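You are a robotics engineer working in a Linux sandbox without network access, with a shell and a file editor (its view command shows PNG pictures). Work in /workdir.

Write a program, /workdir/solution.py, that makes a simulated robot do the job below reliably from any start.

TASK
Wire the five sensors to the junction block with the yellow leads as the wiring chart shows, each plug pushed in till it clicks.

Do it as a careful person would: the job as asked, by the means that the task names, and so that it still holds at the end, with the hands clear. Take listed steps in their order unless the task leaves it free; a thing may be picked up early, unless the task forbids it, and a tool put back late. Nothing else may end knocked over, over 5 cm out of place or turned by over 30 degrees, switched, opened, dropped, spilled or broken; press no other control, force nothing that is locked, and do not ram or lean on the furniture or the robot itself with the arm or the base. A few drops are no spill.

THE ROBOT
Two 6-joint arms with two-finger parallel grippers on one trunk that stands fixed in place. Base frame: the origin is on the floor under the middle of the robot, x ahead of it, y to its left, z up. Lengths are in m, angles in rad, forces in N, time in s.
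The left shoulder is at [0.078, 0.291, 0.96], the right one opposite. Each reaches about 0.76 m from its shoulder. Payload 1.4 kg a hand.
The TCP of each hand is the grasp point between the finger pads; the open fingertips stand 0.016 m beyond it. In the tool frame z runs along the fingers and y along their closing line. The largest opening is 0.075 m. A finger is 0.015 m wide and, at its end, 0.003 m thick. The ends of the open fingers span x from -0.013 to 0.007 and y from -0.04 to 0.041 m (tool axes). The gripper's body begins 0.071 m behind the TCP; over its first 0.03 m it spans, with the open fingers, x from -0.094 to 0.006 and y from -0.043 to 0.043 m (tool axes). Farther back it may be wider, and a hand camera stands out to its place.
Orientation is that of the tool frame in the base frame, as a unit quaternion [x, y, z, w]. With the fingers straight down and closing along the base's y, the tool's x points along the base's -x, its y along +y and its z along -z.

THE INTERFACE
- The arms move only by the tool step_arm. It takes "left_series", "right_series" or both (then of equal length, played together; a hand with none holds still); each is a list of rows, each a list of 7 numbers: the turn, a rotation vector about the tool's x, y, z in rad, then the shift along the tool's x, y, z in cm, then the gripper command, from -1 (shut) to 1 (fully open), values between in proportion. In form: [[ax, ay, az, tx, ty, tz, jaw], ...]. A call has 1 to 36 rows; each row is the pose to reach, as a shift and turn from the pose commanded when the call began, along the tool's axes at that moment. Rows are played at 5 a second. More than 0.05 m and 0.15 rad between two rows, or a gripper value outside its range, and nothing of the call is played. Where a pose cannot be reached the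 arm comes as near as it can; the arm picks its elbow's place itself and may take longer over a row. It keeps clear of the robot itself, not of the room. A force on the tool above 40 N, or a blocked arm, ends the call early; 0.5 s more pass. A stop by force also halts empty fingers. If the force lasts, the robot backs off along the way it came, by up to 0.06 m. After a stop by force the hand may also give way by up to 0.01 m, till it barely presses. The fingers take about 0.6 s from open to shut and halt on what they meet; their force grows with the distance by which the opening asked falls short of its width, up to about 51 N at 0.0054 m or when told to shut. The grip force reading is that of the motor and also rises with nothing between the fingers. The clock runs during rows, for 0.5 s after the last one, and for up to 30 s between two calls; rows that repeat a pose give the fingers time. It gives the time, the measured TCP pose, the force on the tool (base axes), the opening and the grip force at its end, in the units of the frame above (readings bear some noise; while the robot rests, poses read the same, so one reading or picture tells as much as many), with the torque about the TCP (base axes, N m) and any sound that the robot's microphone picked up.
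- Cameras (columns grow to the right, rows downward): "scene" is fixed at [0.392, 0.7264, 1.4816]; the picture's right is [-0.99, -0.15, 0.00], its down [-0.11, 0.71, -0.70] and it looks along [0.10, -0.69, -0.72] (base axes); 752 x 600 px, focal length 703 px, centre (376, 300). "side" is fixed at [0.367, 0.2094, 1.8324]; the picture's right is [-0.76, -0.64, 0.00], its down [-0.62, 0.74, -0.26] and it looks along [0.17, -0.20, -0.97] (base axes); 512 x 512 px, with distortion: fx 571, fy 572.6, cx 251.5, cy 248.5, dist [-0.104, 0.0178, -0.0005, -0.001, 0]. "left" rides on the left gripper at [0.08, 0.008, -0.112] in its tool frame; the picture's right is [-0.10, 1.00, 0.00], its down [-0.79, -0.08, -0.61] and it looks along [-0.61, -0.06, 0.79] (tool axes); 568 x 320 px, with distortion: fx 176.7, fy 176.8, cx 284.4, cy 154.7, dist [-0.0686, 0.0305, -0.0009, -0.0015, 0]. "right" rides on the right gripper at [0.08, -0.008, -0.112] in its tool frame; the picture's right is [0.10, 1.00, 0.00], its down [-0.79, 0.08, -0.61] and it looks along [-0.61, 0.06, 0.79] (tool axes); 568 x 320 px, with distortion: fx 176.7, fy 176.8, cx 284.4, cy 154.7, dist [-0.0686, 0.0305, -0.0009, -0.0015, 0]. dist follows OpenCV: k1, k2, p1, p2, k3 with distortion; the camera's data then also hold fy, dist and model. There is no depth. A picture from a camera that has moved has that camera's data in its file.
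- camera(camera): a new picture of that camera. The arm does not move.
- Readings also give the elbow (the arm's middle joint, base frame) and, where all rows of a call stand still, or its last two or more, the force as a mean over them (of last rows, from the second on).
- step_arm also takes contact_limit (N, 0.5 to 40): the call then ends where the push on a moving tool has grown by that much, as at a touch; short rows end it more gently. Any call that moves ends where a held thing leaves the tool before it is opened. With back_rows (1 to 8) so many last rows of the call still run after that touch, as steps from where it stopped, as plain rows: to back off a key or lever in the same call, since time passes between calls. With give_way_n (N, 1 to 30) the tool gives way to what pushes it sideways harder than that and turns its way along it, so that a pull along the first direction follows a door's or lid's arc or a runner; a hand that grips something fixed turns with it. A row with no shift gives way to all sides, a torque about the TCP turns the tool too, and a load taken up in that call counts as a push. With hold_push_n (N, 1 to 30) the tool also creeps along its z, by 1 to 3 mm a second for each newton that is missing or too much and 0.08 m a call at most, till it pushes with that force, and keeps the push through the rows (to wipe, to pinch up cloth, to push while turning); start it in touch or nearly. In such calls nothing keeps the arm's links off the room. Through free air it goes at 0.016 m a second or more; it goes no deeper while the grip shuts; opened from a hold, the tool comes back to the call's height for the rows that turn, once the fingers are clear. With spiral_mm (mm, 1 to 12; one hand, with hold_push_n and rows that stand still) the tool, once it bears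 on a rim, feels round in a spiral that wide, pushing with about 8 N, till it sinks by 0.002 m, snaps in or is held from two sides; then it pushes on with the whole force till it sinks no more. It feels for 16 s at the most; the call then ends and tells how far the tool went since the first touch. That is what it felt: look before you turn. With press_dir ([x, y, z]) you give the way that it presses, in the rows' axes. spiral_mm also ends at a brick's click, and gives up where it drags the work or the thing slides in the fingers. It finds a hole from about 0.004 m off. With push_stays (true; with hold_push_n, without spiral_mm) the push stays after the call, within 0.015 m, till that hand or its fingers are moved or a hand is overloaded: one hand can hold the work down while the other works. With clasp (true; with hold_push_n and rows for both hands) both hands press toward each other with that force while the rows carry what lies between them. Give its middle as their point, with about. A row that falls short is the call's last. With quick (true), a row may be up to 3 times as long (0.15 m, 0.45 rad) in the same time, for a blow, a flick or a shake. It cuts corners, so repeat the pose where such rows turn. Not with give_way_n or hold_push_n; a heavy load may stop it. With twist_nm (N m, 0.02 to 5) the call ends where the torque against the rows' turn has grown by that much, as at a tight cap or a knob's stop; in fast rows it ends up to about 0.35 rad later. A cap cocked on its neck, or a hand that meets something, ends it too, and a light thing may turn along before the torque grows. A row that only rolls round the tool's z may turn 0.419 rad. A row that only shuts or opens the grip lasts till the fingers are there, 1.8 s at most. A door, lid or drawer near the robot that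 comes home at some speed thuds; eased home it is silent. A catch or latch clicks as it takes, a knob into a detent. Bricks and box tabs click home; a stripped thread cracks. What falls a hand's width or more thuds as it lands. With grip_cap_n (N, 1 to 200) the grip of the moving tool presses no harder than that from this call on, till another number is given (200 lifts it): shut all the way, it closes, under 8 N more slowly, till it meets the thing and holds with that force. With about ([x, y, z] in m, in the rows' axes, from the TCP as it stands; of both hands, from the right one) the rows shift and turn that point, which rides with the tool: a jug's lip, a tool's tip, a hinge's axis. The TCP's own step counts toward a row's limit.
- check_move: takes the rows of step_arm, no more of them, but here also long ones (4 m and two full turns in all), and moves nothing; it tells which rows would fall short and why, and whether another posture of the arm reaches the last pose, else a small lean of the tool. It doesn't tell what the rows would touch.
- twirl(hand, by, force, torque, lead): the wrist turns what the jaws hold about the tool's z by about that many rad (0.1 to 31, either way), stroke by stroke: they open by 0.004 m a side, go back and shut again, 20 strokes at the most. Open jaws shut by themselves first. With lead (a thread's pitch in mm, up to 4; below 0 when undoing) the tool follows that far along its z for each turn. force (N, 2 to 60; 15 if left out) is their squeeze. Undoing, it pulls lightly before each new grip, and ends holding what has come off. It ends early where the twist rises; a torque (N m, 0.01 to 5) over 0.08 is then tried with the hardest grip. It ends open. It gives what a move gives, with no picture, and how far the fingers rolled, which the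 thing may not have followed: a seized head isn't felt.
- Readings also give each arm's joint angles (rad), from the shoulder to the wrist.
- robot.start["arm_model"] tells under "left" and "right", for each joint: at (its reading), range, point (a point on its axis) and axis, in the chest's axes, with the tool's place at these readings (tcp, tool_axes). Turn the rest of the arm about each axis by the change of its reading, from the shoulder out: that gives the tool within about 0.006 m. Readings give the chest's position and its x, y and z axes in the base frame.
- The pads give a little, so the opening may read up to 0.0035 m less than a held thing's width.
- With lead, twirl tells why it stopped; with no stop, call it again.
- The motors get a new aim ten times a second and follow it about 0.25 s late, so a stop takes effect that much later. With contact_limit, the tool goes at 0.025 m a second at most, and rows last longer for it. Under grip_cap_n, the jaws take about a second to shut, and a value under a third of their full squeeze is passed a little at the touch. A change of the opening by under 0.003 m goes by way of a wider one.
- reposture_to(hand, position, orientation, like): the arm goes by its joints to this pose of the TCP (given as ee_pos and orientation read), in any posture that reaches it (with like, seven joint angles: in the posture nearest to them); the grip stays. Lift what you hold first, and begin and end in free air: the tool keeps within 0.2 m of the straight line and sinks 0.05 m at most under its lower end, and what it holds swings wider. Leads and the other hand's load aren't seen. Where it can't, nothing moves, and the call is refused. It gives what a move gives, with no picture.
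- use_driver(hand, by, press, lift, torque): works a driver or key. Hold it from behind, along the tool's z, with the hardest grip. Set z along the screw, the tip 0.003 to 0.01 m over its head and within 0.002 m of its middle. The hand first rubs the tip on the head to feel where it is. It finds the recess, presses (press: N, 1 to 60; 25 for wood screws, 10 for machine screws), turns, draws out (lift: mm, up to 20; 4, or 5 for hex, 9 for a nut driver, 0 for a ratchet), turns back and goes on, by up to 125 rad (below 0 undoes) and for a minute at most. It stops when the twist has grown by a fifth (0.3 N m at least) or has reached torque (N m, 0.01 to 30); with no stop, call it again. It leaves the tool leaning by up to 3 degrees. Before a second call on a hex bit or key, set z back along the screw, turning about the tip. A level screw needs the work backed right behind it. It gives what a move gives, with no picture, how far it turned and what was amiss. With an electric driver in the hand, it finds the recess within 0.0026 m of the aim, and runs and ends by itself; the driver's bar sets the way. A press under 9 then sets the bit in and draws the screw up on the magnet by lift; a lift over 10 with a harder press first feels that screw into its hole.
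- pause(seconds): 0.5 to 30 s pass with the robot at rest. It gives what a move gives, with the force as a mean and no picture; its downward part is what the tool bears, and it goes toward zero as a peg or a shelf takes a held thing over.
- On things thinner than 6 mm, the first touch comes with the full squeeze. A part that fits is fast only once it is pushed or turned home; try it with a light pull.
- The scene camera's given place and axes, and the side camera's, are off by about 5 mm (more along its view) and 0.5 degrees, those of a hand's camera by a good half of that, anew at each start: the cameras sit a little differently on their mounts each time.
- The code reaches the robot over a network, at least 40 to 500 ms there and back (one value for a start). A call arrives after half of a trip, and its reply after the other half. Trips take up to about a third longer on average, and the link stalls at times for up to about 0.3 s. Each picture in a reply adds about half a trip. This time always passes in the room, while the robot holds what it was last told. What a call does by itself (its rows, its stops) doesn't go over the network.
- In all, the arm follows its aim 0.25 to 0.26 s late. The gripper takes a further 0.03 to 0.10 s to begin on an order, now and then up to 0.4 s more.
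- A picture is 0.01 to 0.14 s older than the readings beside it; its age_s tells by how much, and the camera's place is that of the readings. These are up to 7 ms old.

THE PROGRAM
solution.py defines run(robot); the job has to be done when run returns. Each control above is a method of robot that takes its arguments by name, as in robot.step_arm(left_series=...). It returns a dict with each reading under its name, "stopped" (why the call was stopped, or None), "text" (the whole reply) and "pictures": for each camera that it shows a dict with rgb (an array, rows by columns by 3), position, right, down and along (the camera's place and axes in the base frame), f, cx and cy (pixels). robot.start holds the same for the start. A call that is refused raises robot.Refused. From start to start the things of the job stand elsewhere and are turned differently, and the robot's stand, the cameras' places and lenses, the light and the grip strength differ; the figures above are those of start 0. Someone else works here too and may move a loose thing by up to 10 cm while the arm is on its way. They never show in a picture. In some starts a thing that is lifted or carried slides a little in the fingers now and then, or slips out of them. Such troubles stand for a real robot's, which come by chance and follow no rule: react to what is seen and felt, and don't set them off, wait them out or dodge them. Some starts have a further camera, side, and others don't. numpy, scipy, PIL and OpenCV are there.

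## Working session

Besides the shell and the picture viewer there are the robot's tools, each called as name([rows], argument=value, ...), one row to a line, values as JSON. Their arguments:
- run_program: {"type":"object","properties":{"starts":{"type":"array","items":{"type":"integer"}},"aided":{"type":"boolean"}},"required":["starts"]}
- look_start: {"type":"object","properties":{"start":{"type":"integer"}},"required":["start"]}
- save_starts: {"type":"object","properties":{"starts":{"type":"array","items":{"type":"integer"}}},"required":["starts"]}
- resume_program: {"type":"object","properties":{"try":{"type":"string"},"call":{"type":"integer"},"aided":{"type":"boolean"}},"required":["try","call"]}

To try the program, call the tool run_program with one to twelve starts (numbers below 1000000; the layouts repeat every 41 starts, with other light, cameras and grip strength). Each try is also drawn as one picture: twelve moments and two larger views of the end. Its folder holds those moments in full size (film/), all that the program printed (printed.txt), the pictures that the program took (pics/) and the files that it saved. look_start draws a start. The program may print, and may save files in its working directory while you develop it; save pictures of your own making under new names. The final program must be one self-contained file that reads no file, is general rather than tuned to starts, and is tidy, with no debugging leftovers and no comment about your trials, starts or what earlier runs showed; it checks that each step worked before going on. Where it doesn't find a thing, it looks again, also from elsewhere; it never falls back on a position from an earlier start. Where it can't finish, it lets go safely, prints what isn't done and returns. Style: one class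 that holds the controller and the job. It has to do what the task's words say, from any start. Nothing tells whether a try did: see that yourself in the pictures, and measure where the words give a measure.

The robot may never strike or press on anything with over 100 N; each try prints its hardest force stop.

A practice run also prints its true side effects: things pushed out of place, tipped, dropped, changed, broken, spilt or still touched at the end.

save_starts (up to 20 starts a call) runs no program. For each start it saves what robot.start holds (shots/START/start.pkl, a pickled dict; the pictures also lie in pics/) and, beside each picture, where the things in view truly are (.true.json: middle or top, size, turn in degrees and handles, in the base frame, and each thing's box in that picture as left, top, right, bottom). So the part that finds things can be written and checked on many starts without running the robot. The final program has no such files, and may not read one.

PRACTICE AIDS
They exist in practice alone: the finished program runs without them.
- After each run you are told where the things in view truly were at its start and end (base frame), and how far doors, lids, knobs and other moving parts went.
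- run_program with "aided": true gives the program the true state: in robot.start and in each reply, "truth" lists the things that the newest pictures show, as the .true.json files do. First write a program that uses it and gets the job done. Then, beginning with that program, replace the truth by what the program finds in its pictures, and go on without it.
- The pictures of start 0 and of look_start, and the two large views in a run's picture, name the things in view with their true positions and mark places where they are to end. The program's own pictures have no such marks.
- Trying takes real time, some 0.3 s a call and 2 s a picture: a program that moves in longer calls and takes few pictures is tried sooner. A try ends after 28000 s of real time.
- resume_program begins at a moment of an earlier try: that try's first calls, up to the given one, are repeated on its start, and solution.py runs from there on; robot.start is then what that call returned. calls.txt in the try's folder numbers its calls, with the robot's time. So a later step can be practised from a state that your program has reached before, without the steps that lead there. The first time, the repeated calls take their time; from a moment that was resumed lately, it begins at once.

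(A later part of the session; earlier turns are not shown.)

```bash
cd /workdir; cat src/30_plate.py src/40_plug.py
```

```text
    # -------------------------------------------------- cameras and the mounting plate

    def view_of(self, name, picture):
        rotation = np.column_stack([picture["right"], picture["down"], picture["along"]])
        view = Record(name=name, rgb=np.asarray(picture["rgb"], np.float32), fixed=False,
                      pose=pose(Rotation.from_matrix(rotation).as_matrix(), picture["position"]),
                      K=np.array([[picture["f"], 0, picture["cx"]],
                                  [0, picture.get("fy", picture["f"]), picture["cy"]], [0, 0, 1]]),
                      dist=np.array(picture.get("dist", np.zeros(5)), float))
        if name in HANDS:
            view.q, view.opening = self.joints(name), self.reading[name + "_opening"]
            view.mount = np.linalg.inv(self.read_pose(name)) @ view.pose
            view.pose = self.eye(view)
        view.pose = self.cameras.get(name, view.pose)
        return view

    def eye(self, view, error=None):
        """Where a hand's camera truly was."""
        error = self.error[view.name] if error is None else error
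        return self.tool(view.name, view.q, error) @ view.mount @ nudge(error[MOUNT])

    def look(self, name, fix=True):
        """A new picture; a hand's picture also corrects that arm's calibration."""
        view = self.view_of(name, self.robot.camera(camera=name)["pictures"][name])
        if name in HANDS and fix:
            self.fix_hand(view)
        return view

    def plate_edges(self):
        """Points on the plate's colour edges: place, outward normal, both colours, weight."""
        rows = []

        def edge(a, b, z, normal, inner, outer, weight, count):
            for t in (np.arange(count) + 0.5) / count:
                x, y = np.add(a, np.subtract(b, a) * t)
                rows.append([x * MM, y * MM, z * MM, *normal, 0, inner, outer, weight])

        for y, s in itertools.product(PORT_Y, (1, -1)):
            edge((-33.4, y + 12.3 * s), (-16.8, y + 12.3 * s), 0, (0, s), WHITE, YELLOW, 1, 5)
            edge((-34.35, y + 6 * s), (-34.35, y + 11.5 * s), 0, (-1, 0), WHITE, YELLOW, 1, 2)
            edge((-15.75, y + 6 * s), (-15.75, y + 11.5 * s), 0, (1, 0), WHITE, YELLOW, 1, 3)
        for stripe, y in enumerate(SENSOR_Y):
            edge((-34.85, y - 21), (-34.85, y + 21), SENSOR_Z, (-1, 0), WHITE, DARK, 0.7, 8)
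            edge((-20.25, y - 21), (-20.25, y + 21), SENSOR_Z, (1, 0), WHITE, stripe, 1, 8)
            edge((-12.2, y - 21), (-12.2, y + 21), SENSOR_Z, (1, 0), stripe, DARK, 1, 8)
            for s in (1, -1):
                side = y + 23.35 * s
                edge((-18.8, side), (-13.7, side), SENSOR_Z, (0, s), stripe, DARK, 1, 3)
                edge((-33.4, side), (-21.8, side), SENSOR_Z, (0, s), WHITE, DARK, 0.7, 3)
        edge((20.2, -105), (20.2, 105), -1, (1, 0), YELLOW, STEEL, 0.7, 30)
        edge((-54.5, -330), (-54.5, 340), TABLE_Z + 4, (-1, 0), STEEL, WOOD, 0.2, 40)
        rows = np.array(rows)
        return Record(points=rows[:, :3], normals=rows[:, 3:6], inner=rows[:, 6].astype(int),
                      outer=rows[:, 7].astype(int), weight=rows[:, 8])

    def plate_patches(self):
        """Points inside the plate's coloured areas, and their colours."""
        rows = []
        for y, s in itertools.product(PORT_Y, (1, -1)):
            rows += [(x, y + 9 * s, 0, WHITE) for x in (-31, -25, -20)]
            rows += [(x, y + d * s, 0, YELLOW) for x, d in ((-25, 17), (-11, 12), (15, 6), (2, 16))]
        for (stripe, y), d in itertools.product(enumerate(SENSOR_Y), range(-18, 19, 9)):
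            rows += [(x, y + d, SENSOR_Z, colour) for x, colour in
                     ((-15.5, stripe), (-17, stripe), (-22.5, WHITE), (-9, DARK))]
        rows = np.array(rows)
        return rows[:, :3] * MM, rows[:, 3].astype(int)

    @staticmethod
    def colour_maps(rgb):
        """How much each pixel looks like each colour up to DARK."""
        value = rgb.max(2)
        tint, level = (rgb + 8) / (value[..., None] + 8), value / np.percentile(value, 75)
        maps = []
        for index, colour in enumerate(list(COLOURS.values())[:DARK]):
            gap = (tint - np.add(colour, 8) / (max(colour) + 8)) ** 2
            gap = gap @ (1, 1, 0.3 if index == YELLOW else 1)
            floor = 0.55 if index == WHITE else 0.2
            maps.append(np.exp(-gap / (0.03 if index >= YELLOW else 0.05))
                        * ramp(level, floor, floor + 0.25))
        return np.array(maps + [ramp(level, 0.65, 0.45)], np.float32)

    def match_colours(self, view, doubt):
        """The camera correction, drawn from its doubt, that best lays the plate on its colours."""
        points, colours = self.plate_patches()
        points = apply(np.linalg.inv(view.pose) @ self.plate, points)
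        maps = np.pad(self.colour_maps(view.rgb) - 0.25, ((0, 0), (1, 1), (1, 1)))
        root, random = np.linalg.cholesky(doubt), np.random.default_rng(0)
        draws = np.vstack([np.zeros(6), 1.3 * random.normal(size=(2500, 6))])
        for stage, sigma in enumerate((3, 2, 1.5, 1)):
            soft = np.array([blur(m, sigma) for m in maps])
            soft[:, [0, -1]] = soft[:, :, [0, -1]] = 0
            moves = draws @ root.T
            local = (points - moves[:, None, :3]) @ turn(moves[:, 3:])
            u, v = np.moveaxis(np.round(project(view, local, np.eye(4))).astype(int) + 1, -1, 0)
            score = soft[colours, v.clip(0, soft.shape[1] - 1), u.clip(0, soft.shape[2] - 1)]
            best = draws[np.argsort(0.3 * (draws ** 2).sum(1) - score.sum(1))[:20]]
            draws = np.vstack([best, np.repeat(best, 50, 0)
                               + 0.35 * 0.7 ** stage * random.normal(size=(1000, 6))])
        return root @ best[0]

    def match_edges(self, view, place, edges, reach):
        """Seek each edge point along its normal: points, pixels, normals, weights, total weight."""
        points = apply(self.plate, edges.points)
        outward = edges.normals @ self.plate[:3, :3].T * MM
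        pixels = project(view, points, place)
        along = project(view, points + np.cross(outward, UP), place) - pixels
        normals = unit(along[:, ::-1] * (1, -1))
        scale = (normals * (project(view, points + outward, place) - pixels)).sum(1)
        normals *= np.sign(scale)[:, None]
        steps = np.arange(-reach - 2, reach + 2.01, 0.5)
        profile = sample(view.rgb, pixels[:, None] + steps[:, None] * normals[:, None])
        palette = np.array(list(COLOURS.values()), float)
        inner, outer = palette[edges.inner], palette[edges.outer]
        contrast = np.linalg.norm(inner - outer, axis=1)[:, None]
        wanted = np.hstack([inner, outer])[:, None]
        seen = np.concatenate([profile[:, :-6], profile[:, 6:]], 2)
        gain = (seen * wanted).sum(2) / (wanted ** 2).sum(2)
        misfit = np.linalg.norm(seen - gain[..., None] * wanted, axis=2) / (gain * contrast + 1)
        slope = ((profile[:, 1:-5] - profile[:, 5:-1]) * (inner - outer)[:, None]).sum(2)
        slope /= contrast ** 2
        before, here, after, misfit = slope[:, :-2], slope[:, 1:-1], slope[:, 2:], misfit[:, 1:-1]
        merit = np.where((here >= before) & (here > after) & (misfit < 0.45) & (here > 0.15),
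                         here * (0.7 - misfit), -1)
        best = np.arange(len(merit)), merit.argmax(1)
        offset = steps[4:-4][best[1]] + 0.25 * (before - after)[best] / np.minimum(
            (before - 2 * here + after)[best], -1e-6)
        weight = (edges.weight * ramp(np.abs(scale), 0.15, 0.7)
                  * ramp(np.linalg.norm(along, axis=1), 0, 1)
                  * ((pixels > 4) & (pixels < np.array(view.rgb.shape[1::-1]) - 5)).all(1))
        found = (merit[best] > 0) & (weight > 0)
        pixels = pixels + offset[:, None] * normals
        return points[found], pixels[found], normals[found], weight[found], weight.sum()

    def register(self, view, doubt):
        """The camera correction that fits the plate, with its remaining doubt; None if unsure."""
        move, edges = self.match_colours(view, doubt), self.plate_edges()
        whiten = np.linalg.inv(np.linalg.cholesky(doubt))
        for reach in (5, 3, 2, 1.5):
            points, pixels, normals, weight, total = self.match_edges(
                view, view.pose @ nudge(move), edges, reach)

            def miss(v):
                return ((project(view, points, view.pose @ nudge(v)) - pixels) * normals).sum(1)

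            def cost(v):
                r = miss(v) / (0.3 * reach)
                return np.r_[np.sign(r) * np.sqrt(np.log1p(r * r)) * weight, whiten @ v]

            fit = least_squares(cost, move, x_scale=np.sqrt(np.diag(doubt)), max_nfev=25)
            move = fit.x
        support = weight[np.abs(miss(move)) < 0.7].sum()
        view.support = support, total
        if support < max(30, 0.45 * total):
            return None
        return move, np.linalg.inv(fit.jac.T @ fit.jac)

    def fix_hand(self, view):
        """Update an arm's calibration from how its camera sees the plate."""
        hand = view.name
        error, keep = self.error[hand], np.ones(len(SPREAD))
        keep[LOCAL] = 0.97 * self.kinship(hand, view.q)
        error *= keep
        doubt = self.doubt[hand] * np.outer(keep, keep) + np.diag((1 - keep ** 2) * SPREAD ** 2)
        self.fixed_at[hand], self.doubt[hand] = view.q, doubt
        view.pose = self.eye(view)
        slope = np.array([between(view.pose, self.eye(view, error + 1e-5 * step)) / 1e-5
                          for step in np.eye(len(SPREAD))]).T
        before = slope @ doubt @ slope.T
        found = self.register(view, before)
        if found:
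            gain = doubt @ slope.T @ np.linalg.inv(before)
            error += gain @ found[0]
            doubt += gain @ (found[1] - before) @ gain.T
            view.pose, view.fixed = self.eye(view), True

    def fix_height(self, view, seen, known):
        """Correct a hand's height by a known place on the table; where the view then shows it."""
        ray = unit(seen - view.pose[:3, 3])
        slide = ray * (ray @ (known - seen))
        self.error[view.name][LOCAL][:3] -= slide[2] * self.tool(view.name)[2, :3]
        return seen + slide * [1, 1, 0]

    def fix_fingers(self, views):
        """Calibrate a camera's mount from the open fingertips, dark in all of these views."""
        view, hand = views[-1], views[-1].name
        error, doubt = self.error[hand], self.doubt[hand]
        bright = np.max([v.rgb.max(2) / np.percentile(v.rgb.max(2), 75) for v in views], 0)

        def tips(e):
            return project(view, FINGER_APEX * [[1, 1, 1], [1, -1, 1]],
                           view.mount @ nudge(e[MOUNT])).ravel()

        grid = np.stack(np.meshgrid(np.arange(-14, 14.1, 0.25), np.arange(-14, 24.1, 0.25)), -1)
        seen = []
        for guess in tips(error).reshape(2, 2):
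            patch = sample(bright.astype(np.float32), guess + grid)
            dark = patch < 0.5 * np.percentile(patch, 5) + 0.5 * min(np.percentile(patch, 70), 1.1)
            _, labels, stats, _ = cv2.connectedComponentsWithStats(dark.astype(np.uint8))
            if len(stats) < 2:
                return False
            finger = grid[labels == 1 + stats[1:, cv2.CC_STAT_AREA].argmax()]
            top = finger[:, 1].min()
            seen += [guess[0] + finger[finger[:, 1] < top + 1.3, 0].mean(), guess[1] + top]
        miss = seen - tips(error)
        if np.abs(miss).max() > 13 or np.abs(miss[:2] - miss[2:]).max() > 7:
            return False
        slope = np.array([(tips(error + 1e-5 * step) - tips(error)) / 1e-5
                          for step in np.eye(len(SPREAD))]).T
        gain = doubt @ slope.T @ np.linalg.inv(slope @ doubt @ slope.T + 0.4 ** 2 * np.eye(4))
        error += gain @ miss
        doubt -= gain @ slope @ doubt
        return True

    def find_plate(self, view):
        """Seek the level plate anywhere before the robot; True if this view shows it."""
        cell, (points, colours) = 0.004, self.plate_patches()
        xs, ys = np.arange(0.05, 0.95, cell), np.arange(-0.8, 0.8, cell)
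        maps, best = self.colour_maps(view.rgb), (0,)
        maps[:YELLOW] = maps[:YELLOW].max(0)
        for z in np.arange(0.65, 0.9, 0.02):
            pixels = project(view, np.stack(np.meshgrid(xs, ys, [z], indexing="ij"), -1)[:, :, 0])
            flat = np.pad([blur(sample(m, pixels), 0.8) for m in maps], ((0,), (90,), (90,)))
            for yaw in np.arange(-0.3, 0.31, 0.025):
                cells = np.round(points @ turn(yaw * UP).T / cell).astype(int) + 90
                score = sum(flat[c, i:i + len(xs), j:j + len(ys)]
                            for c, (i, j, _) in zip(colours, cells))
                i, j = np.unravel_index(score.argmax(), score.shape)
                best = max(best, (score[i, j], xs[i], ys[j], z, yaw))
        if best[0] < 0.15 * len(points):
            return False
        self.plate = pose(turn(best[4] * UP), best[1:4])
        slope = np.array([between(view.pose, self.plate @ nudge(1e-5 * step)
                                  @ np.linalg.inv(self.plate) @ view.pose) / 1e-5
                          for step in np.eye(6)]).T
        tilt = 0.05 if view.name in HANDS else 0.0003
        spread = np.diag([0.006, 0.015, 0.015, tilt, tilt, 0.02]) ** 2
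        found = self.register(view, slope @ spread @ slope.T)
        if not found:
            self.plate = None
            return False
        self.plate = view.pose @ np.linalg.inv(view.pose @ nudge(found[0])) @ self.plate
        self.plate = pose(axes(UP, self.plate[:3, 0]), self.plate[:3, 3])
        self.table = self.plate[2, 3] + TABLE_Z * MM
        return True

    # ------------------------------------------------------ seeing plugs and leads

    def camera_in_hand(self, view):
        return view.mount @ nudge(self.error[view.name][MOUNT])

    def finger_mask(self, view):
        """1 where a view is free of its hand's fingers."""
        mask = np.ones(view.rgb.shape[:2], np.float32)
        if view.name in HANDS:
            for side in (1, -1):
                finger = project(view, (FINGER + [0, view.opening / 2, 0]) * [1, side, 1],
                                 self.camera_in_hand(view))
                cv2.fillConvexPoly(mask, cv2.convexHull(np.round(finger).astype(np.int32)), 0)
                mask[int(finger[3, 1]):, 160:-160] = 0
        return mask

    def lead_maps(self, view):
        """How black, metallic and cable-yellow each pixel is against the wood, and if it counts."""
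        if not hasattr(view, "maps"):
            rgb = view.rgb + 4
            r, g, b = np.moveaxis(rgb, 2, 0)
            wooden = (r > 1.15 * b) & (r < 2.3 * b) & (g < 0.97 * r) & (g > 0.65 * r) & (r > 60)
            wood = np.median(rgb[wooden], 0) if wooden.sum() > 500 else COLOURS["wood"]
            r, g, b = np.moveaxis(np.log(rgb / wood), 2, 0)
            cable = ramp(g - b, 0.1, 0.35) * ramp(g - r, 0, 0.07) * ramp(g, -1.6, -1.1)
            black = ramp(np.exp(g), 0.7, 0.3) * (1 - cable) * ramp(b - r, -0.15, 0.15)
            metal = ramp(b - r, 0.04, 0.25) * (1 - 0.6 * black)
            maps = np.dstack([black, metal, cable, np.ones_like(g)]).astype(np.float32)
            view.maps = blur(maps * self.finger_mask(view)[..., None], 0.5)
        return view.maps

    @staticmethod
    def plug_pattern():
        """Points in and around a plug: along, across, pixels further out; each map's weight."""
        rows = []
        for begin, end, radius, look in PLUG:
            count, weights = round((end - begin) / 2.2), np.r_[np.eye(3)[look], -0.5]
            covered = 0.3 * np.eye(4)[CABLE] * (radius > 5)
            for along, side in itertools.product(
                    begin + (np.arange(count) + 0.5) * (end - begin) / count, (1, -1)):
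                for share, out in ((0.75, 1.3), (0.25, 2.5)) if radius > 5 else ((0.35, 1.5),):
                    rows.append([along * MM, side * share * radius * MM, 0, *weights + covered])
                    rows.append([along * MM, side * radius * MM, side * out, *-weights])
        rows += [[along * MM, across * MM, 0, -0.5, -1, 0, 0.5]
                 for along in (-1.2, -3) for across in (-1, 0, 1)]
        rows = np.array(rows)
        return rows[:, :3].T, rows[:, 3:] / (0.5 * len(rows))

    def plug_score(self, view, tips, ways):
        """How well plugs with these tips, pointing these ways, match a view: 1 at best."""
        (along, across, out), weights = self.pattern
        rays = tips - view.pose[:3, 3]
        across = across + out * (rays @ view.pose[:3, 2:3]) / view.K[0, 0]
        points = (tips[:, None] - along[:, None] * ways[:, None]
                  + across[..., None] * unit(np.cross(ways, rays))[:, None])
        return (sample(self.lead_maps(view), project(view, points)) * weights).sum((1, 2))

    @staticmethod
    def climb(score, spread, draws=1500):
        """The offsets within about this spread that maximise a score, and that score."""
        random = np.random.default_rng(0)
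        tries = np.vstack([np.zeros(len(spread)), random.uniform(-1, 1, (draws, len(spread)))])
        for width in (0.15, 0.07, 0.03, 0.012, 0):
            values = score(tries * spread)
            best = tries[np.argsort(-values)[:8]]
            tries = np.vstack([best, np.repeat(best, 20, 0)
                               + width * random.normal(size=(160, len(spread)))])
        return best[0] * spread, values.max()

    def fit_plug(self, view, waist, way, reach, swing, draws=1500):
        """The lying plug that a view shows near this one."""
        def plugs(offsets):
            return waist + offsets * [1, 1, 0], turn(offsets * UP) @ way

        def score(offsets):
            waists, ways = plugs(offsets)
            return self.plug_score(view, waists + WAIST * ways, ways)

        offsets, match = self.climb(score, [reach, reach, swing], draws)
        waist, way = plugs(offsets)
        return Record(waist=waist, way=way, match=match)

    def fit_cable(self, view, waist, way, reach, swing, draws=1500):
        """The stretch of lying cable that a view shows near this one."""
        cable = self.lead_maps(view)[..., CABLE].copy()
        along = np.arange(-0.02, 0.021, 0.004)[:, None]

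        def stretches(offsets):
            return waist + offsets[..., :1] * np.cross(UP, way), turn(offsets[..., 1:] * UP) @ way

        def score(offsets):
            waists, ways = stretches(offsets)
            middle, left, right = (
                sample(cable, project(view, (waists + out * np.cross(UP, ways))[:, None]
                                      + along * ways[:, None])) for out in (0, 0.005, -0.005))
            return (middle - (left + right) / 2).mean(1) - 6 * np.abs(offsets[:, 0])

        offsets, match = self.climb(score, [2.5 * reach, min(swing, 0.5)], draws)
        waist, way = stretches(offsets)
        return Record(waist=waist, way=way, match=match)

    def find_plugs(self, view):
        """All that looks like a plug lying on the table or the plate."""
        cell = 0.002
        grid = np.stack(np.meshgrid(np.arange(-0.14, 0.42, cell), np.arange(-0.56, 0.58, cell),
                                    [TABLE_Z * MM + PLUG_RADIUS], indexing="ij"), -1)[:, :, 0]
        flat = sample(self.lead_maps(view), project(view, apply(self.plate, grid)))
        black = flat[..., BLACK]
        spots = blur(black - cv2.morphologyEx(black, cv2.MORPH_OPEN, np.ones((17, 17))), 2)
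        near_cable = cv2.dilate(blur(flat[..., CABLE], 1), np.ones((41, 41))) > 0.15
        peaks = (spots == cv2.dilate(spots, np.ones((5, 5)))) & (spots > 0.25) & near_cable
        eye, plugs = self.on_plate(view.pose[:3, 3]), []
        for place in grid[peaks][np.argsort(-spots[peaks])]:
            ray = place + np.arange(0, 0.08, 0.003)[:, None] * (eye - place) / (eye - place)[2]
            if gap(ray, self.obstacles()).min() > 0.001 and len(plugs) < 40:
                ray = apply(self.plate, ray)
                waist = ray[2 if self.ground(ray[2]) > self.table else 0]
                plugs.append(self.fit_plug(view, waist, self.plate[:3, 1], 0.007, np.pi, 700))
        return plugs

    def trace(self, view, plugs):
        """Follow the yellow line from each plug's tail.

        Gives the cost of the best lead-long line between each two plugs, and each plug's own line.
        """
        step, bends = 0.008, np.linspace(-0.45, 0.45, 11)
        _, _, cable, valid = np.moveaxis(self.lead_maps(view), 2, 0)
        cable = cable - cv2.morphologyEx(cable, cv2.MORPH_OPEN, np.ones((15, 15)))
        toll = valid - cable + 0.35 * (1 - valid)
        tails = np.array([plug.waist - (TAIL - WAIST) * plug.way for plug in plugs])[:, :2]
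        headings = np.array([np.arctan2(plug.way[1], plug.way[0]) for plug in plugs])
        costs, lines = np.full((len(plugs),) * 2, float(LEAD / step)), []
        for index, tail in enumerate(tails):
            paths, heading, cost = tail[None, None], headings[[index]] + np.pi, np.zeros(1)
            for count in range(1, round(LEAD / step) + 3):
                heading = (heading[:, None] + bends).ravel()
                cost = (cost[:, None] + 4 * bends ** 2).ravel()
                at = (np.repeat(paths[:, -1], len(bends), 0)
                      + step * np.c_[np.cos(heading), np.sin(heading)])
                points = np.c_[at, np.full(len(at), self.table + 0.002 + 0.004 / count)]
                cost = cost + sample(toll, project(view, points[None]), 0.35)[0]
                order = np.argsort(cost)
                cells = np.round(np.c_[at / 0.002, heading / 0.2][order]) @ [1, 2e3, 4e6]
                keep = order[np.sort(np.unique(cells, return_index=True)[1])[:400]]
                at, heading, cost = at[keep], heading[keep], cost[keep]
                paths = np.hstack([paths[keep // len(bends)], at[:, None]])
                arrival = (cost[:, None] + ((at[:, None] - tails) ** 2).sum(2) / 0.005 ** 2
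                           + 4 * (1 - np.cos(heading[:, None] - headings))
                           + ((count * step - LEAD) / 0.008) ** 2)
                costs[index] = np.minimum(costs[index], arrival.min(0))
                if count == 28:
                    lines.append(Record(cost=cost[0], points=np.c_[
                        paths[0], np.full(count + 1, self.table + CABLE_RADIUS)]))
        return np.minimum(costs, costs.T), lines
```

```bash
cd /workdir; cat dev/lab.py dev/ck.py dev/sm.py dev/lg.sh dev/tv.py dev/ed.py; cat dev/t26.py
```

```text
import sys, pickle, os, time
sys.path.insert(0,'/workdir/dev')
from wiring import *
np.set_printoptions(precision=4,suppress=True,linewidth=170)
def true_plate(P): return pose(np.eye(3),[0.265+0.05*round((P[0,3]-0.265)/0.05),0.04+0.05*round((P[1,3]-0.04)/0.05),0.772])
def upgrade(s):
    if s.layout and len(s.layout.regrets)==len(s.layout.ends):
        s.layout.regrets=np.pad(s.layout.regrets,(0,2),constant_values=34)
        for e in s.layout.ends: e.missed=0
class Lab(Wiring):
    """development wrapper: logs, checkpoints"""
    def __init__(s,robot,state=None):
        s.out=open('out.txt','w',buffering=1); s.log=[]
        if state:
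            super().__init__(Record(start=pickle.load(open('/workdir/shots/0/start.pkl','rb')))); s.__dict__.update(pickle.load(open(state,'rb'))); s.robot=robot; s.pattern=s.plug_pattern()
            upgrade(s)
            s.reading.update({k:v for k,v in robot.start.items()})
        else: super().__init__(robot); s.calls=0
        outer=s
        class R:
            start=robot.start; Refused=robot.Refused
            def __getattr__(_,n):
                f=getattr(robot,n)
                def g(**kw):
                    outer.calls+=1; r=f(**kw)
                    if 'truth' in r: outer.truth=r['truth']
                    if n!='camera':
                        for l in r['text'].split('\n'):
                            if l.strip() and not l.startswith(('left_','right_','chest','clock','left joints','right joints','stops so')): outer.p('   >>',n,l)
                    return r
                return g
        s.robot=R(); s.truth=robot.start.get('truth')
    def p(s,*a): print(f'[{s.calls} {s.reading["clock"]:.0f}s]',' '.join(str(round(x,4) if isinstance(x,float) else x) for x in a).replace('array','').replace('namespace','').replace('np.float64',''),file=s.out)
    def look(s,name,fix=True,tag=''):
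        e0=s.tool(name) if name in HANDS else None; v=super().look(name,fix)
        if fix and name in HANDS and (not v.fixed or np.abs(s.err(name,e0)[0]).max()>4): s.p('look',name,v.fixed,np.round(v.support),*s.err(name,e0))
        s.log.append(dict(cam=name,tag=f'{s.calls} {tag}',pic=dict(rgb=v.rgb.astype(np.uint8)),view={k:x for k,x in v.__dict__.items() if k not in('rgb','maps')},plate=s.plate,truth=s.truth,seated=set(s.seated),
                     tool={h:s.tool(h) for h in HANDS},error={h:s.error[h].copy() for h in HANDS},r={k:x for k,x in s.reading.items() if k not in('pictures','arm_model','truth')}))
        return v
    def inspect(s):
        for h in HANDS: s.park(h)
        s.checkpoint(); return super().inspect()
    def sort_out(s,views):
        t=time.time(); lay=super().sort_out(views)
        if lay: s.p('survey',len(views),'sure' if lay.sure else 'UNSURE',s.judge(lay,[l['truth'] for l in s.log[-len(views):] if l['truth']]),f'{time.time()-t:.0f}s')
        else: s.p('survey none')
        return lay
    def judge(s,lay,truths):
        """compare a layout with the truth"""
        P={}
        for k,tr in enumerate(truths):
            s.truth=tr; lead=None; n=0
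            for t in tr:
                if t['name']=='sensor lead': lead=np.array(t['centre']); n=0
                if t['name']=='sensor plug':
                    n+=1; c=apply(s.own(),t['centre']); key=next((q for q in P if distance(q,c)<0.004),tuple(c))
                    if P.get(key) is None: P[key]=lead if n<3 else None
        out=[]
        def near(e):
            c=e.waist+(0.013*UP if e.socket is not None else 0.0055*e.way); q=min(P,key=lambda q:distance(q,c)); return q if distance(q,c)<0.014 else None
        for i,e in enumerate(lay.ends):
            xy='%.0f,%.0f'%tuple(1000*s.on_plate(e.waist)[:2])
            if e.socket is not None: out.append(f'margin {e.margin:.0f}')
            elif e.real and (e.doubt>8 or not e.mate): out.append(f'{xy}:m{e.match:.2f}l{e.line.cost:.0f}'+('' if e.mate else ' single'))
            if P and e.real:
                a=near(e)
                if a is None: out.append(f'FALSE {xy}')
                elif e.mate and near(e.mate) and id(e)<id(e.mate):
                    la,lb=P[a],P[near(e.mate)]
                    if la is not None and lb is not None and distance(la,lb)>0.004: out.append(('NOTE WRONGMATE' if e.tied or e.socket is not None else 'swap')+f' {xy} {e.margin:.0f}')
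        return ' '.join(out)
    def checkpoint(s,name=None):
        pickle.dump({k:({a:b for a,b in v.items() if a!='pictures'} if k=='reading' else Record(**{**vars(v),'views':[]}) if k=='layout' and v else v) for k,v in s.__dict__.items() if k not in('out','log','robot')},open(f'state_{s.calls}.pkl','wb')); s.p('CHECKPOINT',name)
    def save(s): pickle.dump(s.log,open('log.pkl','wb'))
    def tplugs(s): return [t for t in s.truth if t['name']=='sensor plug']
    def tnear(s,p):
        t=min(s.tplugs(),key=lambda t:np.linalg.norm(np.subtract(t['centre'],p))); return np.array(t['centre']),t['tilt'],t['yaw']
    def own(s): return s.plate@np.linalg.inv(true_plate(s.plate))
    def tleads(s):
        L=[]
        for t in s.truth:
            if t['name']=='sensor lead' or (t['name']=='sensor plug' and (not L or len(L[-1])==2)): L.append([])
            if t['name']=='sensor plug': L[-1].append(Record(c=apply(s.own(),t['centre']),tilt=t['tilt']))
        return L
    def report(s,h,held,tag):
        T=s.tool(h); c=held.tip-0.0225*held.way; out=''
        P=[p for l in s.tleads() for p in l if np.linalg.norm(p.c-apply(T,c))<0.02] if s.truth else []
        if P: out=f'err {np.round(1000*(apply(np.linalg.inv(T),P[0].c)-c),1)} tilt {P[0].tilt} at {np.round(1000*s.on_plate(P[0].c),1)}'
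        s.p(tag,'est',np.round(held.tip*1000,1),round(np.degrees(np.arctan2(held.way[0],held.way[2]))),round(getattr(held,'match',0),2),'tilt',round(np.degrees(np.arccos(-T[2,:3]@held.way))),out); return held
    def err(s,h,goal):
        t=s.tool(h); return np.round((t[:3,3]-goal[:3,3])*1000,1),np.round(np.degrees(Rotation.from_matrix(t[:3,:3]@goal[:3,:3].T).as_rotvec()),1)
    def go(s,h,goal,**kw):
        q=s.posture(h,goal)
        if s.margin(h,q)<0: s.p('MARGIN',s.margin(h,q),q)
        return s.play(h,[q],**kw)
def guarded(f,state=None):
    def run(robot):
        w=Lab(robot,state)
        try: f(w)
        except Exception:
            import traceback; w.p(traceback.format_exc()); print(traceback.format_exc())
        w.save()
    return run
# end-state check from the truth of aided runs
import sys,re; sys.path.insert(0,'/workdir/dev')
from vis import *; from lab import true_plate
WANT={frozenset(p) for p in [(7,0),(8,4),(6,3),(5,1),(9,2)]}
for d in sorted(glob.glob('/workdir/runs/%03d_start*'%int(sys.argv[1]))):
    L=pickle.load(open(d+'/log.pkl','rb')); P=np.linalg.inv(true_plate(L[-1]['plate'])); pairs=set(); bad=set(); got=set()
    for l in L[-2:]:
        if l['cam'] in HANDS or not l['truth']: continue
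        cur=None
        for t in l['truth']:
            if t['name']=='sensor lead': cur=[]
            if t['name']=='sensor plug':
                c=apply(P,t['centre']); e=distance(SOCKETS+0.0135*UP,c); s=int(e.argmin())
                if e[s]>0.003: bad.add(tuple(np.round(1000*c).astype(int).tolist()))
                else: got.add(s)
                if cur is not None:
                    cur.append(s if e[s]<0.01 else -1)
                    if len(cur)==2: pairs.add(frozenset(cur)); cur=None
    o=open(d+'/out.txt').read()
    print(d.split('/')[-1],'GOOD' if pairs<=WANT and not bad and 'All five' in open(d+'/printed.txt').read() else 'BAD',len(pairs),len(got),[sorted(p) for p in pairs-WANT] or '',bad or '',
          'calls',o.strip().split('\n')[-1].split()[0][1:],' '.join(f'{k.strip()}:{o.count(k)}' for k in(' PLUG',' SHIFT',' DRAG','ASIDE',' tow','pop','thud','left the tool','leant','force on','WRONGMATE','FALSE','Traceback') if o.count(k)))
# one line per attempt
import sys,re,glob
for d in sorted(glob.glob('/workdir/runs/%03d_start%s'%(int(sys.argv[1]),sys.argv[2] if len(sys.argv)>2 else '*'))):
    print('==',d[-11:]); cur=''
    for l in open(d+'/out.txt'):
        t=l.split(); n=t[0][1:] if t else ''
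        if re.search(r'\] (PLUG|SHIFT|DRAG)',l):
            if cur: print(cur)
            x=re.findall(r'-?\d*\.\d*',(l+'[').split('[',2)[2])[:2]; h=re.search(r"'(l|r)",l)
            cur=f"{n} {t[2][0]}{t[3] if t[2]=='PLUG' else ''}{h.group(1) if h else '-'} {float(x[0])*1000:.0f},{float(x[1])*1000:.0f}" if len(x)>1 else l.strip()
        elif ' high ' in l: cur+=' high'
        elif ' shut ' in l: cur+=' o%.1f'%(1000*float(t[3]))
        elif 'walled est' in l and 'err' in l: cur+=(' U' if 'unw' in l else ' w')
        elif 'touch est' in l and 'err' in l: cur+=' t'+l.split('tilt')[-1].split()[0]
        elif 'snap' in l: cur+=' OK'
        elif '>>' in l: cur+=' R' if 'out of reach' in l else ' LEFT' if 'left the tool' in l else ' {'+' '.join(t[4:])[:60]+'}'
        elif 'Error' in l or 'NOTE' in l: cur+=' !'+l.strip()[:100]
    print(cur, l.split(']')[0])
#!/bin/bash
# lg.sh run_start from to
r=$(printf "%03d_start%s" ${1%_*} ${1#*_})
awk -v a=$2 -v b=$3 '{n=substr($1,2)+0; if(n>=a&&n<=b){$2="";print}}' /workdir/runs/$r/out.txt | grep -vE "${4:-CHECKPOINT}" | cut -c1-${5:-140}
import sys; sys.path.insert(0,'/workdir/dev')
from vis import *
# tv.py cam cols run:calls  top-down montage of fixed-camera pictures
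ims=[]
for r in sys.argv[3:]:
    r,_,sel=r.partition(':'); L=[l for l in load(r) if l['cam']==sys.argv[1] and l['plate'] is not None]; w=W(0)
    if not L: L=[l for l in load(r) if l['cam']=='scene' and l['plate'] is not None]
    if sel=='end': L=L[-1:]
    elif sel: sel=eval(sel); L=[l for l in L if int(l['tag'].split()[0]) in sel]
    for l in L:
        v=V(w,l); g=np.stack(np.meshgrid(np.arange(0.40,-0.10,-0.002),np.arange(0.48,-0.46,-0.002),[-0.03],indexing='ij'),-1)[:,:,0]
        ims.append(lab(sample(v.rgb,project(v,apply(w.plate,g))).astype(np.uint8),r+' '+l['tag']))
mont(ims,int(sys.argv[2]))
def sub(f,a,b):
    f='/workdir/'+(f if '.' in f else __import__('glob').glob(f'src/{f}*',root_dir='/workdir')[0]); s=open(f).read(); assert a in s,(f,a); open(f,'w').write(s.replace(a,b))
def cut(f,a,b,new):
    f='/workdir/'+(f if '.' in f else __import__('glob').glob(f'src/{f}*',root_dir='/workdir')[0]); s=open(f).read(); i=s.index(a); j=s.index(b,i+1) if b else len(s); open(f,'w').write(s[:i]+new+s[j:])
import sys; sys.path.insert(0,'/workdir/dev')
from vis import *
P=pickle.load(open('/workdir/tmp/plates.pkl','rb'))
def setup(i):
    w=W(i); w.plate=P[i,'scene']; w.table=w.plate[2,3]+TABLE_Z*MM; w.p=lambda *a:None
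    vs=[w.view_of(c,w.robot.start['pictures'][c]) for c in ('scene',) if c in w.robot.start['pictures']]
    w.read_chart(vs); w.layout=w.sort_out(vs); return w
if __name__=='__main__':
  print(W(0).links['left'])
  for i in range(20):
    w=setup(i); C=np.linalg.inv(w.chart); best=[]
    for e in w.layout.ends:
        if e.real and e.mate:
            a,b=apply(C,[e.waist,e.other])
            if abs(a[0])>0.21 and b[0]*np.sign(a[0])<0.21:
                t=(0.21*np.sign(a[0])-a[0])/(b[0]-a[0]); best.append(((a+t*(b-a))[2]/0.866,a[0],e))
    d,x,e=min(best,key=lambda b:b[0]); print(i,round(d*1000),round(x*1000),e.waist,[ (lambda s:s and (s.yaw,s.tilt,s.lean))(w.plan_grip(h,e,w.styles('shift'))) for h in HANDS] if d<0.03 else '')
```

```bash
cd /workdir; cp -r src src_bak_034; sed -n '/def corner/,/def next_plugs/p' src_bak_032/70_job.py; cat dev/exp_free.py; for r in 30_19 31_97 32_45; do echo == $r; dev/lg.sh $r 40 200 'CHECKPOINT|calibrate|look|follow' 170 | tail -22; done
```

```text
    def corner(self, side, chart=None):
        """The chart's left (-1) or right (1) front corner, and the level ways out from it."""
        chart = self.chart if chart is None else chart
        return Record(place=apply(chart, [side * CARD[0, 3], 0, 0]), aside=side * chart[:3, 0],
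                      ahead=unit(chart[:3, 2] * [1, 1, 0]))

    def snagged(self, plug):
        """The side on which a plug's cable runs into the chart's foot, or nearly so; else 0."""
        near, far = apply(np.linalg.inv(self.chart), [plug.waist, plug.other])
        side = np.sign(near[0])
        if plug.tied or not side * far[0] < CARD[0, 3] < side * near[0]:
            return 0
        return side * (np.interp(CARD[0, 3], (side * far[0], side * near[0]),
                                 (far[2], near[2])) < 0.014)

    def plan_stop(self, hand, corner):
        """The pose in which shut fingers touch the chart by its corner, or None."""
        spot = corner.place - 0.02 * corner.aside - 0.007 * corner.ahead + 0.013 * UP
        out = unit((spot - self.links[hand].foot) * [1, 1, 0])
        for pitch, roll in itertools.product((0.7, 0.6, 0.5, 0.4, 0.9), (0, 1, -1, 1.57, -1.57)):
            fingers = out * np.cos(pitch) - UP * np.sin(pitch)
            rotation = turn(roll * fingers) @ axes(fingers, -out)
            tool = pose(rotation, spot - rotation @ (FINGER_APEX * [1, 0, 1]))
            front = max(-apply(np.linalg.inv(self.chart), spot)[2], 0) + 0.03
            if (self.margin(hand, self.posture(hand, tool)) > 0.05
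                    and self.room(hand, shifted(tool, front * self.chart[:3, 2])) > 0.003):
                return tool
        return None

    def plan_pull(self, hand, held, ends, stop):
        """How to turn a hand that takes a plug from one end of a line to the other, past a stop."""
        centres, radii = self.hand_balls(AJAR)
        way, options = unit((ends[1] - ends[0]) * [1, 1, 0]), []
        for yaw, lean, tilt in itertools.product(np.linspace(-0.8, 0.8, 5), np.linspace(-0.6, 0.6, 5),
                                                 (0, -0.3, -0.6)):
            heading = turn(yaw * UP) @ way
            rotation = turn(lean * heading) @ axes(heading * np.sin(tilt) - UP * np.cos(tilt), heading)
            tools = [pose(rotation, end - rotation @ held.pinch) for end in ends]
            apart = (distance(apply(tools[0], centres)[:, None], apply(stop, centres))
                     - radii - radii[:, None]).min()
            room = min(apart - 0.04, *(self.room(hand, tool) - 0.005 for tool in tools))
            options.append((2 * abs(yaw) + abs(lean) - tilt - 100 * min(room, 0), tools))
        self.p('plan pull', round(min(o[0] for o in options), 2))  #DEV
        return min(options, key=lambda option: option[0])[1]

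    def draw_out(self, hand, other, held, length):
        """Draw a held plug's cable round the chart's corner; True once it is clear of the chart.

        If a short pull moves the chart, the other hand's fingertips stop it.
        """
        corner = self.corner(self.snag)
        before, way = corner.place, unit(corner.ahead + 0.45 * corner.aside + 0.6 * UP)
        for forward in np.arange(0.03, 0.14, 0.02):
            corner.place = before + (forward - 0.02) * corner.ahead
            stop = self.plan_stop(other, corner)
            if stop is not None:
                break
        ends = before + forward * corner.ahead + np.outer([length, length + 0.15], way)
        first, last = self.plan_pull(hand, held, ends, self.tool(other) if stop is None else stop)
        self.glide(hand, first, 0.008)
        self.follow_chart([self.look(name) for name in self.cameras])
        corner = self.corner(self.snag)
        stop = self.plan_stop(other, corner)
        self.p('test pull', forward, distance(corner.place, before), stop is not None)  #DEV
        if distance(corner.place, before) < 0.01 or stop is None:
            return distance(corner.place, before) < 0.01 and self.holds_plug(hand)
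        self.jaw[other], beside = 0, shifted(stop, 0.04 * corner.ahead - 0.15 * corner.aside)
        if (self.travel(other, beside) and self.glide(other, shifted(stop, 0.025 * corner.ahead))
                and self.glide(other, stop, 0.005)):
            self.glide(hand, last, 0.004)
        clear = distance(self.tool(hand)[:3, 3], last[:3, 3]) < 0.02 and self.holds_plug(hand)
        self.p('drawn', clear, self.err(hand, last)[0], self.force(hand), self.opening(hand)); self.look('scene', tag='drawn')  #DEV
        if not clear:
            self.glide(hand, first, 0.008)
        self.glide(other, beside)
        self.park(other)
        self.follow_chart([self.look(name) for name in self.cameras])
        return clear

    def free(self, plug, socket, tries):
        """Free a lead from the chart's foot. None if there is no way to, else whether it got on."""
        hand, other = sorted(HANDS, key=lambda hand: HANDS[hand] * self.snag)
        styles = [style for style in self.styles("shift", tries) if abs(style.yaw) < 1.5]
        style = self.plan_grip(hand, plug, styles)
        self.p('FREE', self.on_plate(plug.waist), hand, style)  #DEV
        held = style and self.pick(hand, plug, style)
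        if not held:
            return style and False
        length, place = distance(self.corner(self.snag).place, plug.waist), None
        if (style.cost < 0.7 or tries > 3) and self.draw_out(hand, other, held, length):
            self.snag, place = 0, self.plan_place(hand, style, plug, socket)
        if not place:
            corner = self.corner(-HANDS[hand])
            way = unit(corner.ahead + max(1, 12 * length) * corner.aside)
            place = Record(waist=corner.place + (length + 0.01) * way + 0.0025 * UP, way=way)
            place.goal = self.grip_pose(place, self.plan_grip(hand, place, styles) or style)[0]
        self.lay_down(hand, held, place.goal, -0.01)
        plug.waist, plug.checked = place.waist, False
        return True

    def next_plugs(self):
import sys; sys.path.insert(0,'/workdir/dev')
from lab import *
TIP=FINGER_APEX*[1,0,1]
def caught(w):
    C=np.linalg.inv(w.chart); best=[]
    for e in w.layout.ends:
        if e.real and e.mate:
            a,b=apply(C,[e.waist,e.other])
            if abs(a[0])>0.21 and b[0]*np.sign(a[0])<0.21:
                t=(0.21*np.sign(a[0])-a[0])/(b[0]-a[0]); best.append(((a+t*(b-a))[2]/0.866,np.sign(a[0]),e))
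    return min(best,key=lambda b:b[0])
def plan_steady(w,hand,side):
    opts=[]
    for pull in (0,0.02,0.04,0.06):
        spot=apply(w.chart,[0.19*side,0.015,0])+pull*unit(w.chart[:3,2]*[1,1,0]); out=unit((spot-w.links[hand].foot)*[1,1,0])
        for pitch in np.arange(0.2,1.3,0.1):
            for roll in (0,1,-1,1.57,-1.57):
              for yaw in (0,0.25,-0.25):
                o=turn(yaw*UP)@out
                z=o*np.cos(pitch)-UP*np.sin(pitch); R=turn(roll*z)@axes(z,-o); T=pose(R,spot-R@TIP)
                if w.margin(hand,w.posture(hand,T))>0.05 and w.room(hand,shifted(T,0.025*w.chart[:3,2]))>0.003:
                    opts.append((abs(pitch-0.7)+0.1*abs(roll)+20*pull+abs(yaw),pull,pitch,(roll,yaw),T))
    return min(opts,key=lambda o:o[0]) if opts else None
def chart_now(w,update=False,vs=None):
    vs=vs or [w.look('scene')]
    p,m=w.fit_chart(vs,w.p0,[0.1,0.1,0.4],12000)
    if update: w.chart=w.cards(p[None])[0]
    return np.round(1000*(p-w.p0)),round(m,2)
def tow_pose(w,hand,other,held,point,way):
    def P(y,l,t):
        hd=turn(y*UP)@way; R=turn(l*hd)@axes(hd*np.sin(t)-UP*np.cos(t),hd); return pose(R,point-R@held.pinch)
    c,r=w.hand_balls(AJAR); ob=apply(w.tool(other),c)
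    def clr(G): return (distance(apply(G,c)[:,None],ob)-r-r[:,None]).min()
    return P(*min(itertools.product((0,0.4,-0.4,0.8,-0.8),(0,0.3,-0.3,0.6,-0.6),(0,-0.3,-0.6)),key=lambda a:200*max(0.005-w.room(hand,P(*a)),0)+50*max(0.035-clr(P(*a)),0)+2*abs(a[0])+0.5*abs(a[1])+abs(a[2])))
def grab(w,hand,near):
    for k in range(5):
        vs=w.inspect(); w.survey(vs,False); w.p('chart',*chart_now(w,True,vs))
        plug=min((e for e in w.layout.ends if e.real),key=lambda e:distance(e.waist,near)); near=plug.waist
        style=w.plan_grip(hand,plug,[s for s in w.styles('shift') if abs(s.yaw)<1.5]); w.p('grab',plug.waist,style and (style.yaw,style.tilt,style.lean))
        held=w.pick(hand,plug,style)
        if held: return plug,style,held
def job(w):
    variant=int(os.getcwd().split('start')[-1])//41%3
    w.prepare(); w.survey(w.inspect(),False)
    w.p0=np.r_[w.on_plate(w.chart[:3,3])[:2],np.arctan2((w.plate[:3,:3].T@w.chart[:3,0])[0],-(w.plate[:3,:3].T@w.chart[:3,0])[1])]
    d,side,plug=caught(w); hand,other=('right','left') if side>0 else ('left','right')
    plug,style,held=grab(w,hand,plug.waist)
    corner=apply(w.chart,[0.21*side,0,0]); L=distance(corner,plug.waist); front=unit(w.chart[:3,2]*[1,1,0])
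    way=unit(1.2*w.chart[:3,0]*side+front); place=Record(waist=corner+(L+0.01)*way,way=way); place.waist[2]=w.table+PLUG_RADIUS
    sty=w.plan_grip(hand,place,[s for s in w.styles('shift') if abs(s.yaw)<0.3])
    w.lay_down(hand,held,w.grip_pose(place,sty)[0],-0.01)
    plug,style,held=grab(w,hand,place.waist)
    corner=apply(w.chart,[0.21*side,0,0]); L=distance(corner,plug.waist); n=w.chart[:3,2]; front=unit(n*[1,1,0])
    way=unit((0.45,0.1,0.85)[variant]*w.chart[:3,0]*side+front)
    w.glide(hand,tow_pose(w,hand,other,held,corner+(L-0.015)*way+0.025*UP,way),0.01)
    w.p('chart',*chart_now(w,True)); st=plan_steady(w,other,side); w.p('block',st[:4]); T=st[4]
    w.jaw[other]=0.0
    w.travel(other,shifted(T,0.04*n)); w.glide(other,shifted(T,0.003*n),0.005); w.p('at',*w.err(other,T),w.force(other))
    for s in (0.01,0.03,0.05,0.07,0.09,0.11,0.13,0.15):
        G=tow_pose(w,hand,other,held,corner+(L+s)*way+(0.025+0.2*s)*UP,way)
        w.glide(hand,G,0.005); w.p('pull',s,w.err(hand,G)[0],w.force(hand),w.opening(hand),*chart_now(w))
        if not w.opening(hand)>0.01 or (s>0.06 and np.linalg.norm(w.err(hand,G)[0])<10): break
    w.let_go(hand); w.relax(other); w.inspect()
run=guarded(job)
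== 30_19
[41  chart [ 0. -1. -7.] 0.71
[46  at [-6. 0.9 6.9] [ 0.3 -0.5 -0.3] [-4. -4.7 2.6] [ 0. -1. -7.] 0.71
[49  pull -0.01 0.029 [11.1 -2.6 -3.1] [ 0.3 -2.8 -0.6] [ 6.2 0.5 -2.6] [-5.1 -4.2 3.3] 0.0128 [-1. 1. 12.] 0.71
[53  pull 0.01 0.041 [11.9 -0.3 -1.4] [ 0.7 -4.3 -0.3] [ 8.8 -0.4 -3. ] [-6.4 -3.2 3.7] 0.0128 [-3. 16. 58.] 0.71
[57  pull 0.025 0.039 [18.9 1.9 -3. ] [ 1.2 -5.6 -0.6] [ 7.8 -1.4 -4.1] [-7.7 -2.9 1.7] 0.0128 [-6. 23. 80.] 0.7
[61  pull 0.04 0.044 [17.4 3.1 -4.5] [ 1.3 -6. -0.6] [ 9.9 -0.7 -5.9] [-8.5 -2.2 4. ] 0.0128 [ -8. 36. 119.] 0.7
[65  pull 0.055 0.046 [-6.4 1.4 -3.2] [0.3 1.4 0.2] [ 2.5 1.4 -1.2] [-3. -3. 1.8] 0.0125 [ 56. 38. -128.] 0.73
[69  pull 0.07 0.092 [-2. -1.9 -0.1] [ 0. 0.9 -0.1] [ 2.7 1.6 -1.6] [-2.1 -3.1 1.8] 0.0125 [ 56. 38. -128.] 0.73
[73  pull 0.085 0.105 [-0.5 0.5 -1.9] [-0. 0. -0.2] [ 2.8 0.9 -2.7] [-2.2 -3.6 0.5] 0.0125 [ 56. 38. -128.] 0.73
[77  pull 0.1 0.118 [0.1 0.3 1.9] [ 0.1 -0.1 0.2] [ 1.8 1. -1.9] [-2.1 -3.6 1.8] 0.0125 [ 56. 38. -128.] 0.73
[81  pull 0.13 0.145 [-0.6 0.8 -0.6] [ 0. -0.1 0.2] [ 2.2 1.5 -2.1] [-2.8 -3.1 1.7] 0.0125 [ 56. 38. -128.] 0.73
[85  pull 0.16 0.172 [-0.8 -1.1 0.1] [ 0. -0.2 -0.4] [ 0.9 0.1 -0.7] [-1.7 -2.6 1. ] 0.0125 [ 56. 38. -128.] 0.73
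[89  pull 0.2 0.208 [ 0.5 -0.1 -1. ] [-0.3 0.1 -0. ] [ 2.3 2. -1. ] [-1.8 -2.5 0.3] 0.0125 [ 56. 38. -128.] 0.73
== 31_97
[41  gentle 0.0136 [ 5.6 -2. 5.1] [-0.4 -1.5 0. ]
[42  shut 0.0118 50.8 [ 6.8 -2.9 6.7] [-0.3 -2.1 -0.1]
[51  survey 2 sure 3s
[51  chart [-9. 5. 29.] 0.8
[51  grab [0.5816 0.1737 0.7347] ((0.0), -0.3, (0.0))
[53  pick fit [ 0.1732 0.1783 -0.0255] [-0.8058 0.5922 0. ] 0.6229
[55  pick fit [ 0.1732 0.178 -0.0255] [-0.8132 0.5819 0. ] 0.5483
[61  high [-1.1 -0.3 2.7] [ 0.1 -0.1 -0.2]
[64  landed [ 1.5 -0.7 2.6] [-0.1 -0.2 -0.1] [-2. 0.5 3.1]
[65  gentle 0.0133 [ 1.7 -0.7 2.7] [ 0. -0.2 -0.1]
[66  shut 0.0121 57.7 [1.9 0. 2.6] [ 0. -0.3 -0.1]
[69  chart [-10. 6. 26.] 0.85
[69  block ((0.15700000000000025), 0, (0.7000000000000002), (1.57, 0))
[71  at [-1.1 2.6 8.8] [ 0.8 -1.1 0.3] [-6.6 -2.2 3.1]
[73  pull 0.01 [12.9 -4. -2.2] [ 3.8 -1.9 -1.1] 0.0121 [-6. 11. 7.] 0.8
[75  pull 0.03 [22.5 -6.2 1.7] [ 6.7 -1.9 -2. ] 0.0121 [-10. 21. 21.] 0.77
[77  pull 0.05 [27.1 -7.1 3. ] [10.3 -4.5 -2.6] 0.0121 [-15. 37. 47.] 0.74
[79  pull 0.07 [32.5 -5.7 3.3] [ 9.6 -2.7 -3.3] 0.0121 [-19. 51. 74.] 0.73
[81  pull 0.09 [38. -6.7 3.7] [10.4 -2.2 -4.3] 0.0121 [-21. 60. 100.] 0.72
[83  pull 0.11 [47.8 -6.7 -7.6] [ 2.2 -3. -3.5] 0.0121 [-19. 64. 111.] 0.73
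[85  pull 0.13 [ 9.7 -3.5 -2.7] [ 3.7 -1. -0.7] 0.0121 [ 1. 58. 142.] 0.76
[87  pull 0.15 [-3.9 1.3 0.2] [ 4. -0.8 -1.3] 0.0121 [ 1. 58. 141.] 0.76
== 32_45
[58  plan pull 2.32
[60  test pull 0.03 0.0293 True
[65  drawn False [ 44.5 -15.4 -7.6] [ 17.4 6.6 -13.9] 0.0125
[77  survey 1 sure 132,-381:m0.43l9 49,158:m0.41l3 1s
[77  FREE [ 0.1284 -0.1667 -0.0255] right (yaw=(0.0), tilt=-0.3, lean=(0.0), back=0.036, radius=0.0065, toe=0.0018, cost=(0.3))
[79  pick fit [ 0.1299 -0.1578 -0.0255] [-0.7656 -0.6433 0. ] 0.5541
[81  pick fit [ 0.1302 -0.1581 -0.0255] [-0.683 -0.7304 0. ] 0.4357
[85  landed [-1.6 0.1 -4.2] [-0.3 0.3 0.1] [ 0. -1.3 6.4]
[86  gentle 0.013 [-2. 0.8 -4.5] [0.3 0.3 0.2]
[87  shut 0.0125 29.4 [-1.8 0.8 -4.5] [0.3 0.3 0.2]
[88  plan pull 1.82
[89  >> step_arm stopped in row 9 (right hand): the held thing left the tool; the commanded pose is now the measured one
[91  test pull 0.03 0.0014 True
[98  survey 1 sure 132,-380:m0.43l9 2s
[98  FREE [ 0.107 -0.1511 -0.0255] right (yaw=(0.0), tilt=-0.3, lean=(0.0), back=0.028, radius=0.0065, toe=0.0018, cost=(0.3))
[100  pick fit [ 0.1125 -0.1393 -0.0255] [-0.8327 -0.5538 0. ] 0.5356
[102  pick fit [ 0.1151 -0.1391 -0.0255] [-0.774 -0.6332 0. ] 0.4503
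[104  landed [0.1 0.8 1.2] [ 0.1 -0. 0.4] [-2.5 -1.6 2.6]
[105  gentle 0.014 [-0.1 1.6 -2.3] [-0. -0.2 0.4]
[106  shut 0.0135 32.2 [-0.2 1.7 -2.3] [ 0.1 -0.1 0.5]
[107  plan pull 1.32
[109  test pull 0.03 0.001 True
```

```bash
cd /workdir; cat dev/vis.py | head -40; ls runs | grep -E '^03[0-4]'; python dev/tv.py scene 3 '34_15:range(30,50)' '34_4:range(30,50)' '34_19:range(30,50)' 34_15:end 34_4:end 34_45:end
```

```text
import sys; sys.path.insert(0,'/workdir/dev')
from wiring import *; from mont import *; import time
np.set_printoptions(precision=4,suppress=True,linewidth=170)
def W(i=0): return Wiring(Record(start=pickle.load(open(f'/workdir/shots/{i}/start.pkl','rb'))))
def V(w,l):
    w.plate=l['plate']; w.error=l['error']; w.reading=l['r']
    if w.plate is not None: w.table=w.plate[2,3]+TABLE_Z*MM
    return Record(rgb=l['pic']['rgb'].astype(np.float32),**{k:v for k,v in l['view'].items() if k!='maps'})
def outline(v,tip,way):
    b=unit(np.cross(way,tip-v.pose[:3,3])); P=[]
    for a,e,r,_ in PLUG: P+=[(a,r),(e,r)]
    P=np.array(P+[(a,-r) for a,r in P[::-1]])*MM
    return project(v,tip-P[:,:1]*way+P[:,1:]*b)
def crop(img,c,polys=(),r=45,z=4,pts=()):
    x0,y0=int(c[0])-r,int(c[1])-r
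    im=cv2.warpAffine(np.clip(img,0,255).astype(np.uint8),np.array([[z,0,-x0*z],[0,z,-y0*z]],float),(2*r*z,2*r*z),flags=cv2.INTER_CUBIC)
    for k,p in enumerate(polys): cv2.polylines(im,[np.round((p-[x0,y0])*z*16).astype(np.int32)],True,[(255,0,255),(0,255,255),(0,255,0)][k%3],1,cv2.LINE_AA,4)
    for p in pts: cv2.circle(im,tuple(np.round((p-[x0,y0])*z).astype(int).tolist()),2,(255,0,0),-1)
    return im
030_start15
030_start19
030_start4
031_start101
031_start15
031_start4
031_start45
031_start56
031_start60
031_start97
032_start15
032_start17
032_start19
032_start4
032_start45
032_start56
032_start60
033_start15
033_start19
033_start4
033_start45
033_start56
033_start60
034_start15
034_start19
034_start4
034_start45
034_start56
034_start60
```

```bash
cd /workdir; python dev/tv.py scene 3 '34_15:range(28,34)' '34_4:range(28,34)' '34_19:range(28,34)' 34_15:end 34_4:end 34_45:end; python - <<E
import cv2; print(cv2.imread('/workdir/tmp/m.png').shape)
E
```

```text
(250, 1410, 3)
```

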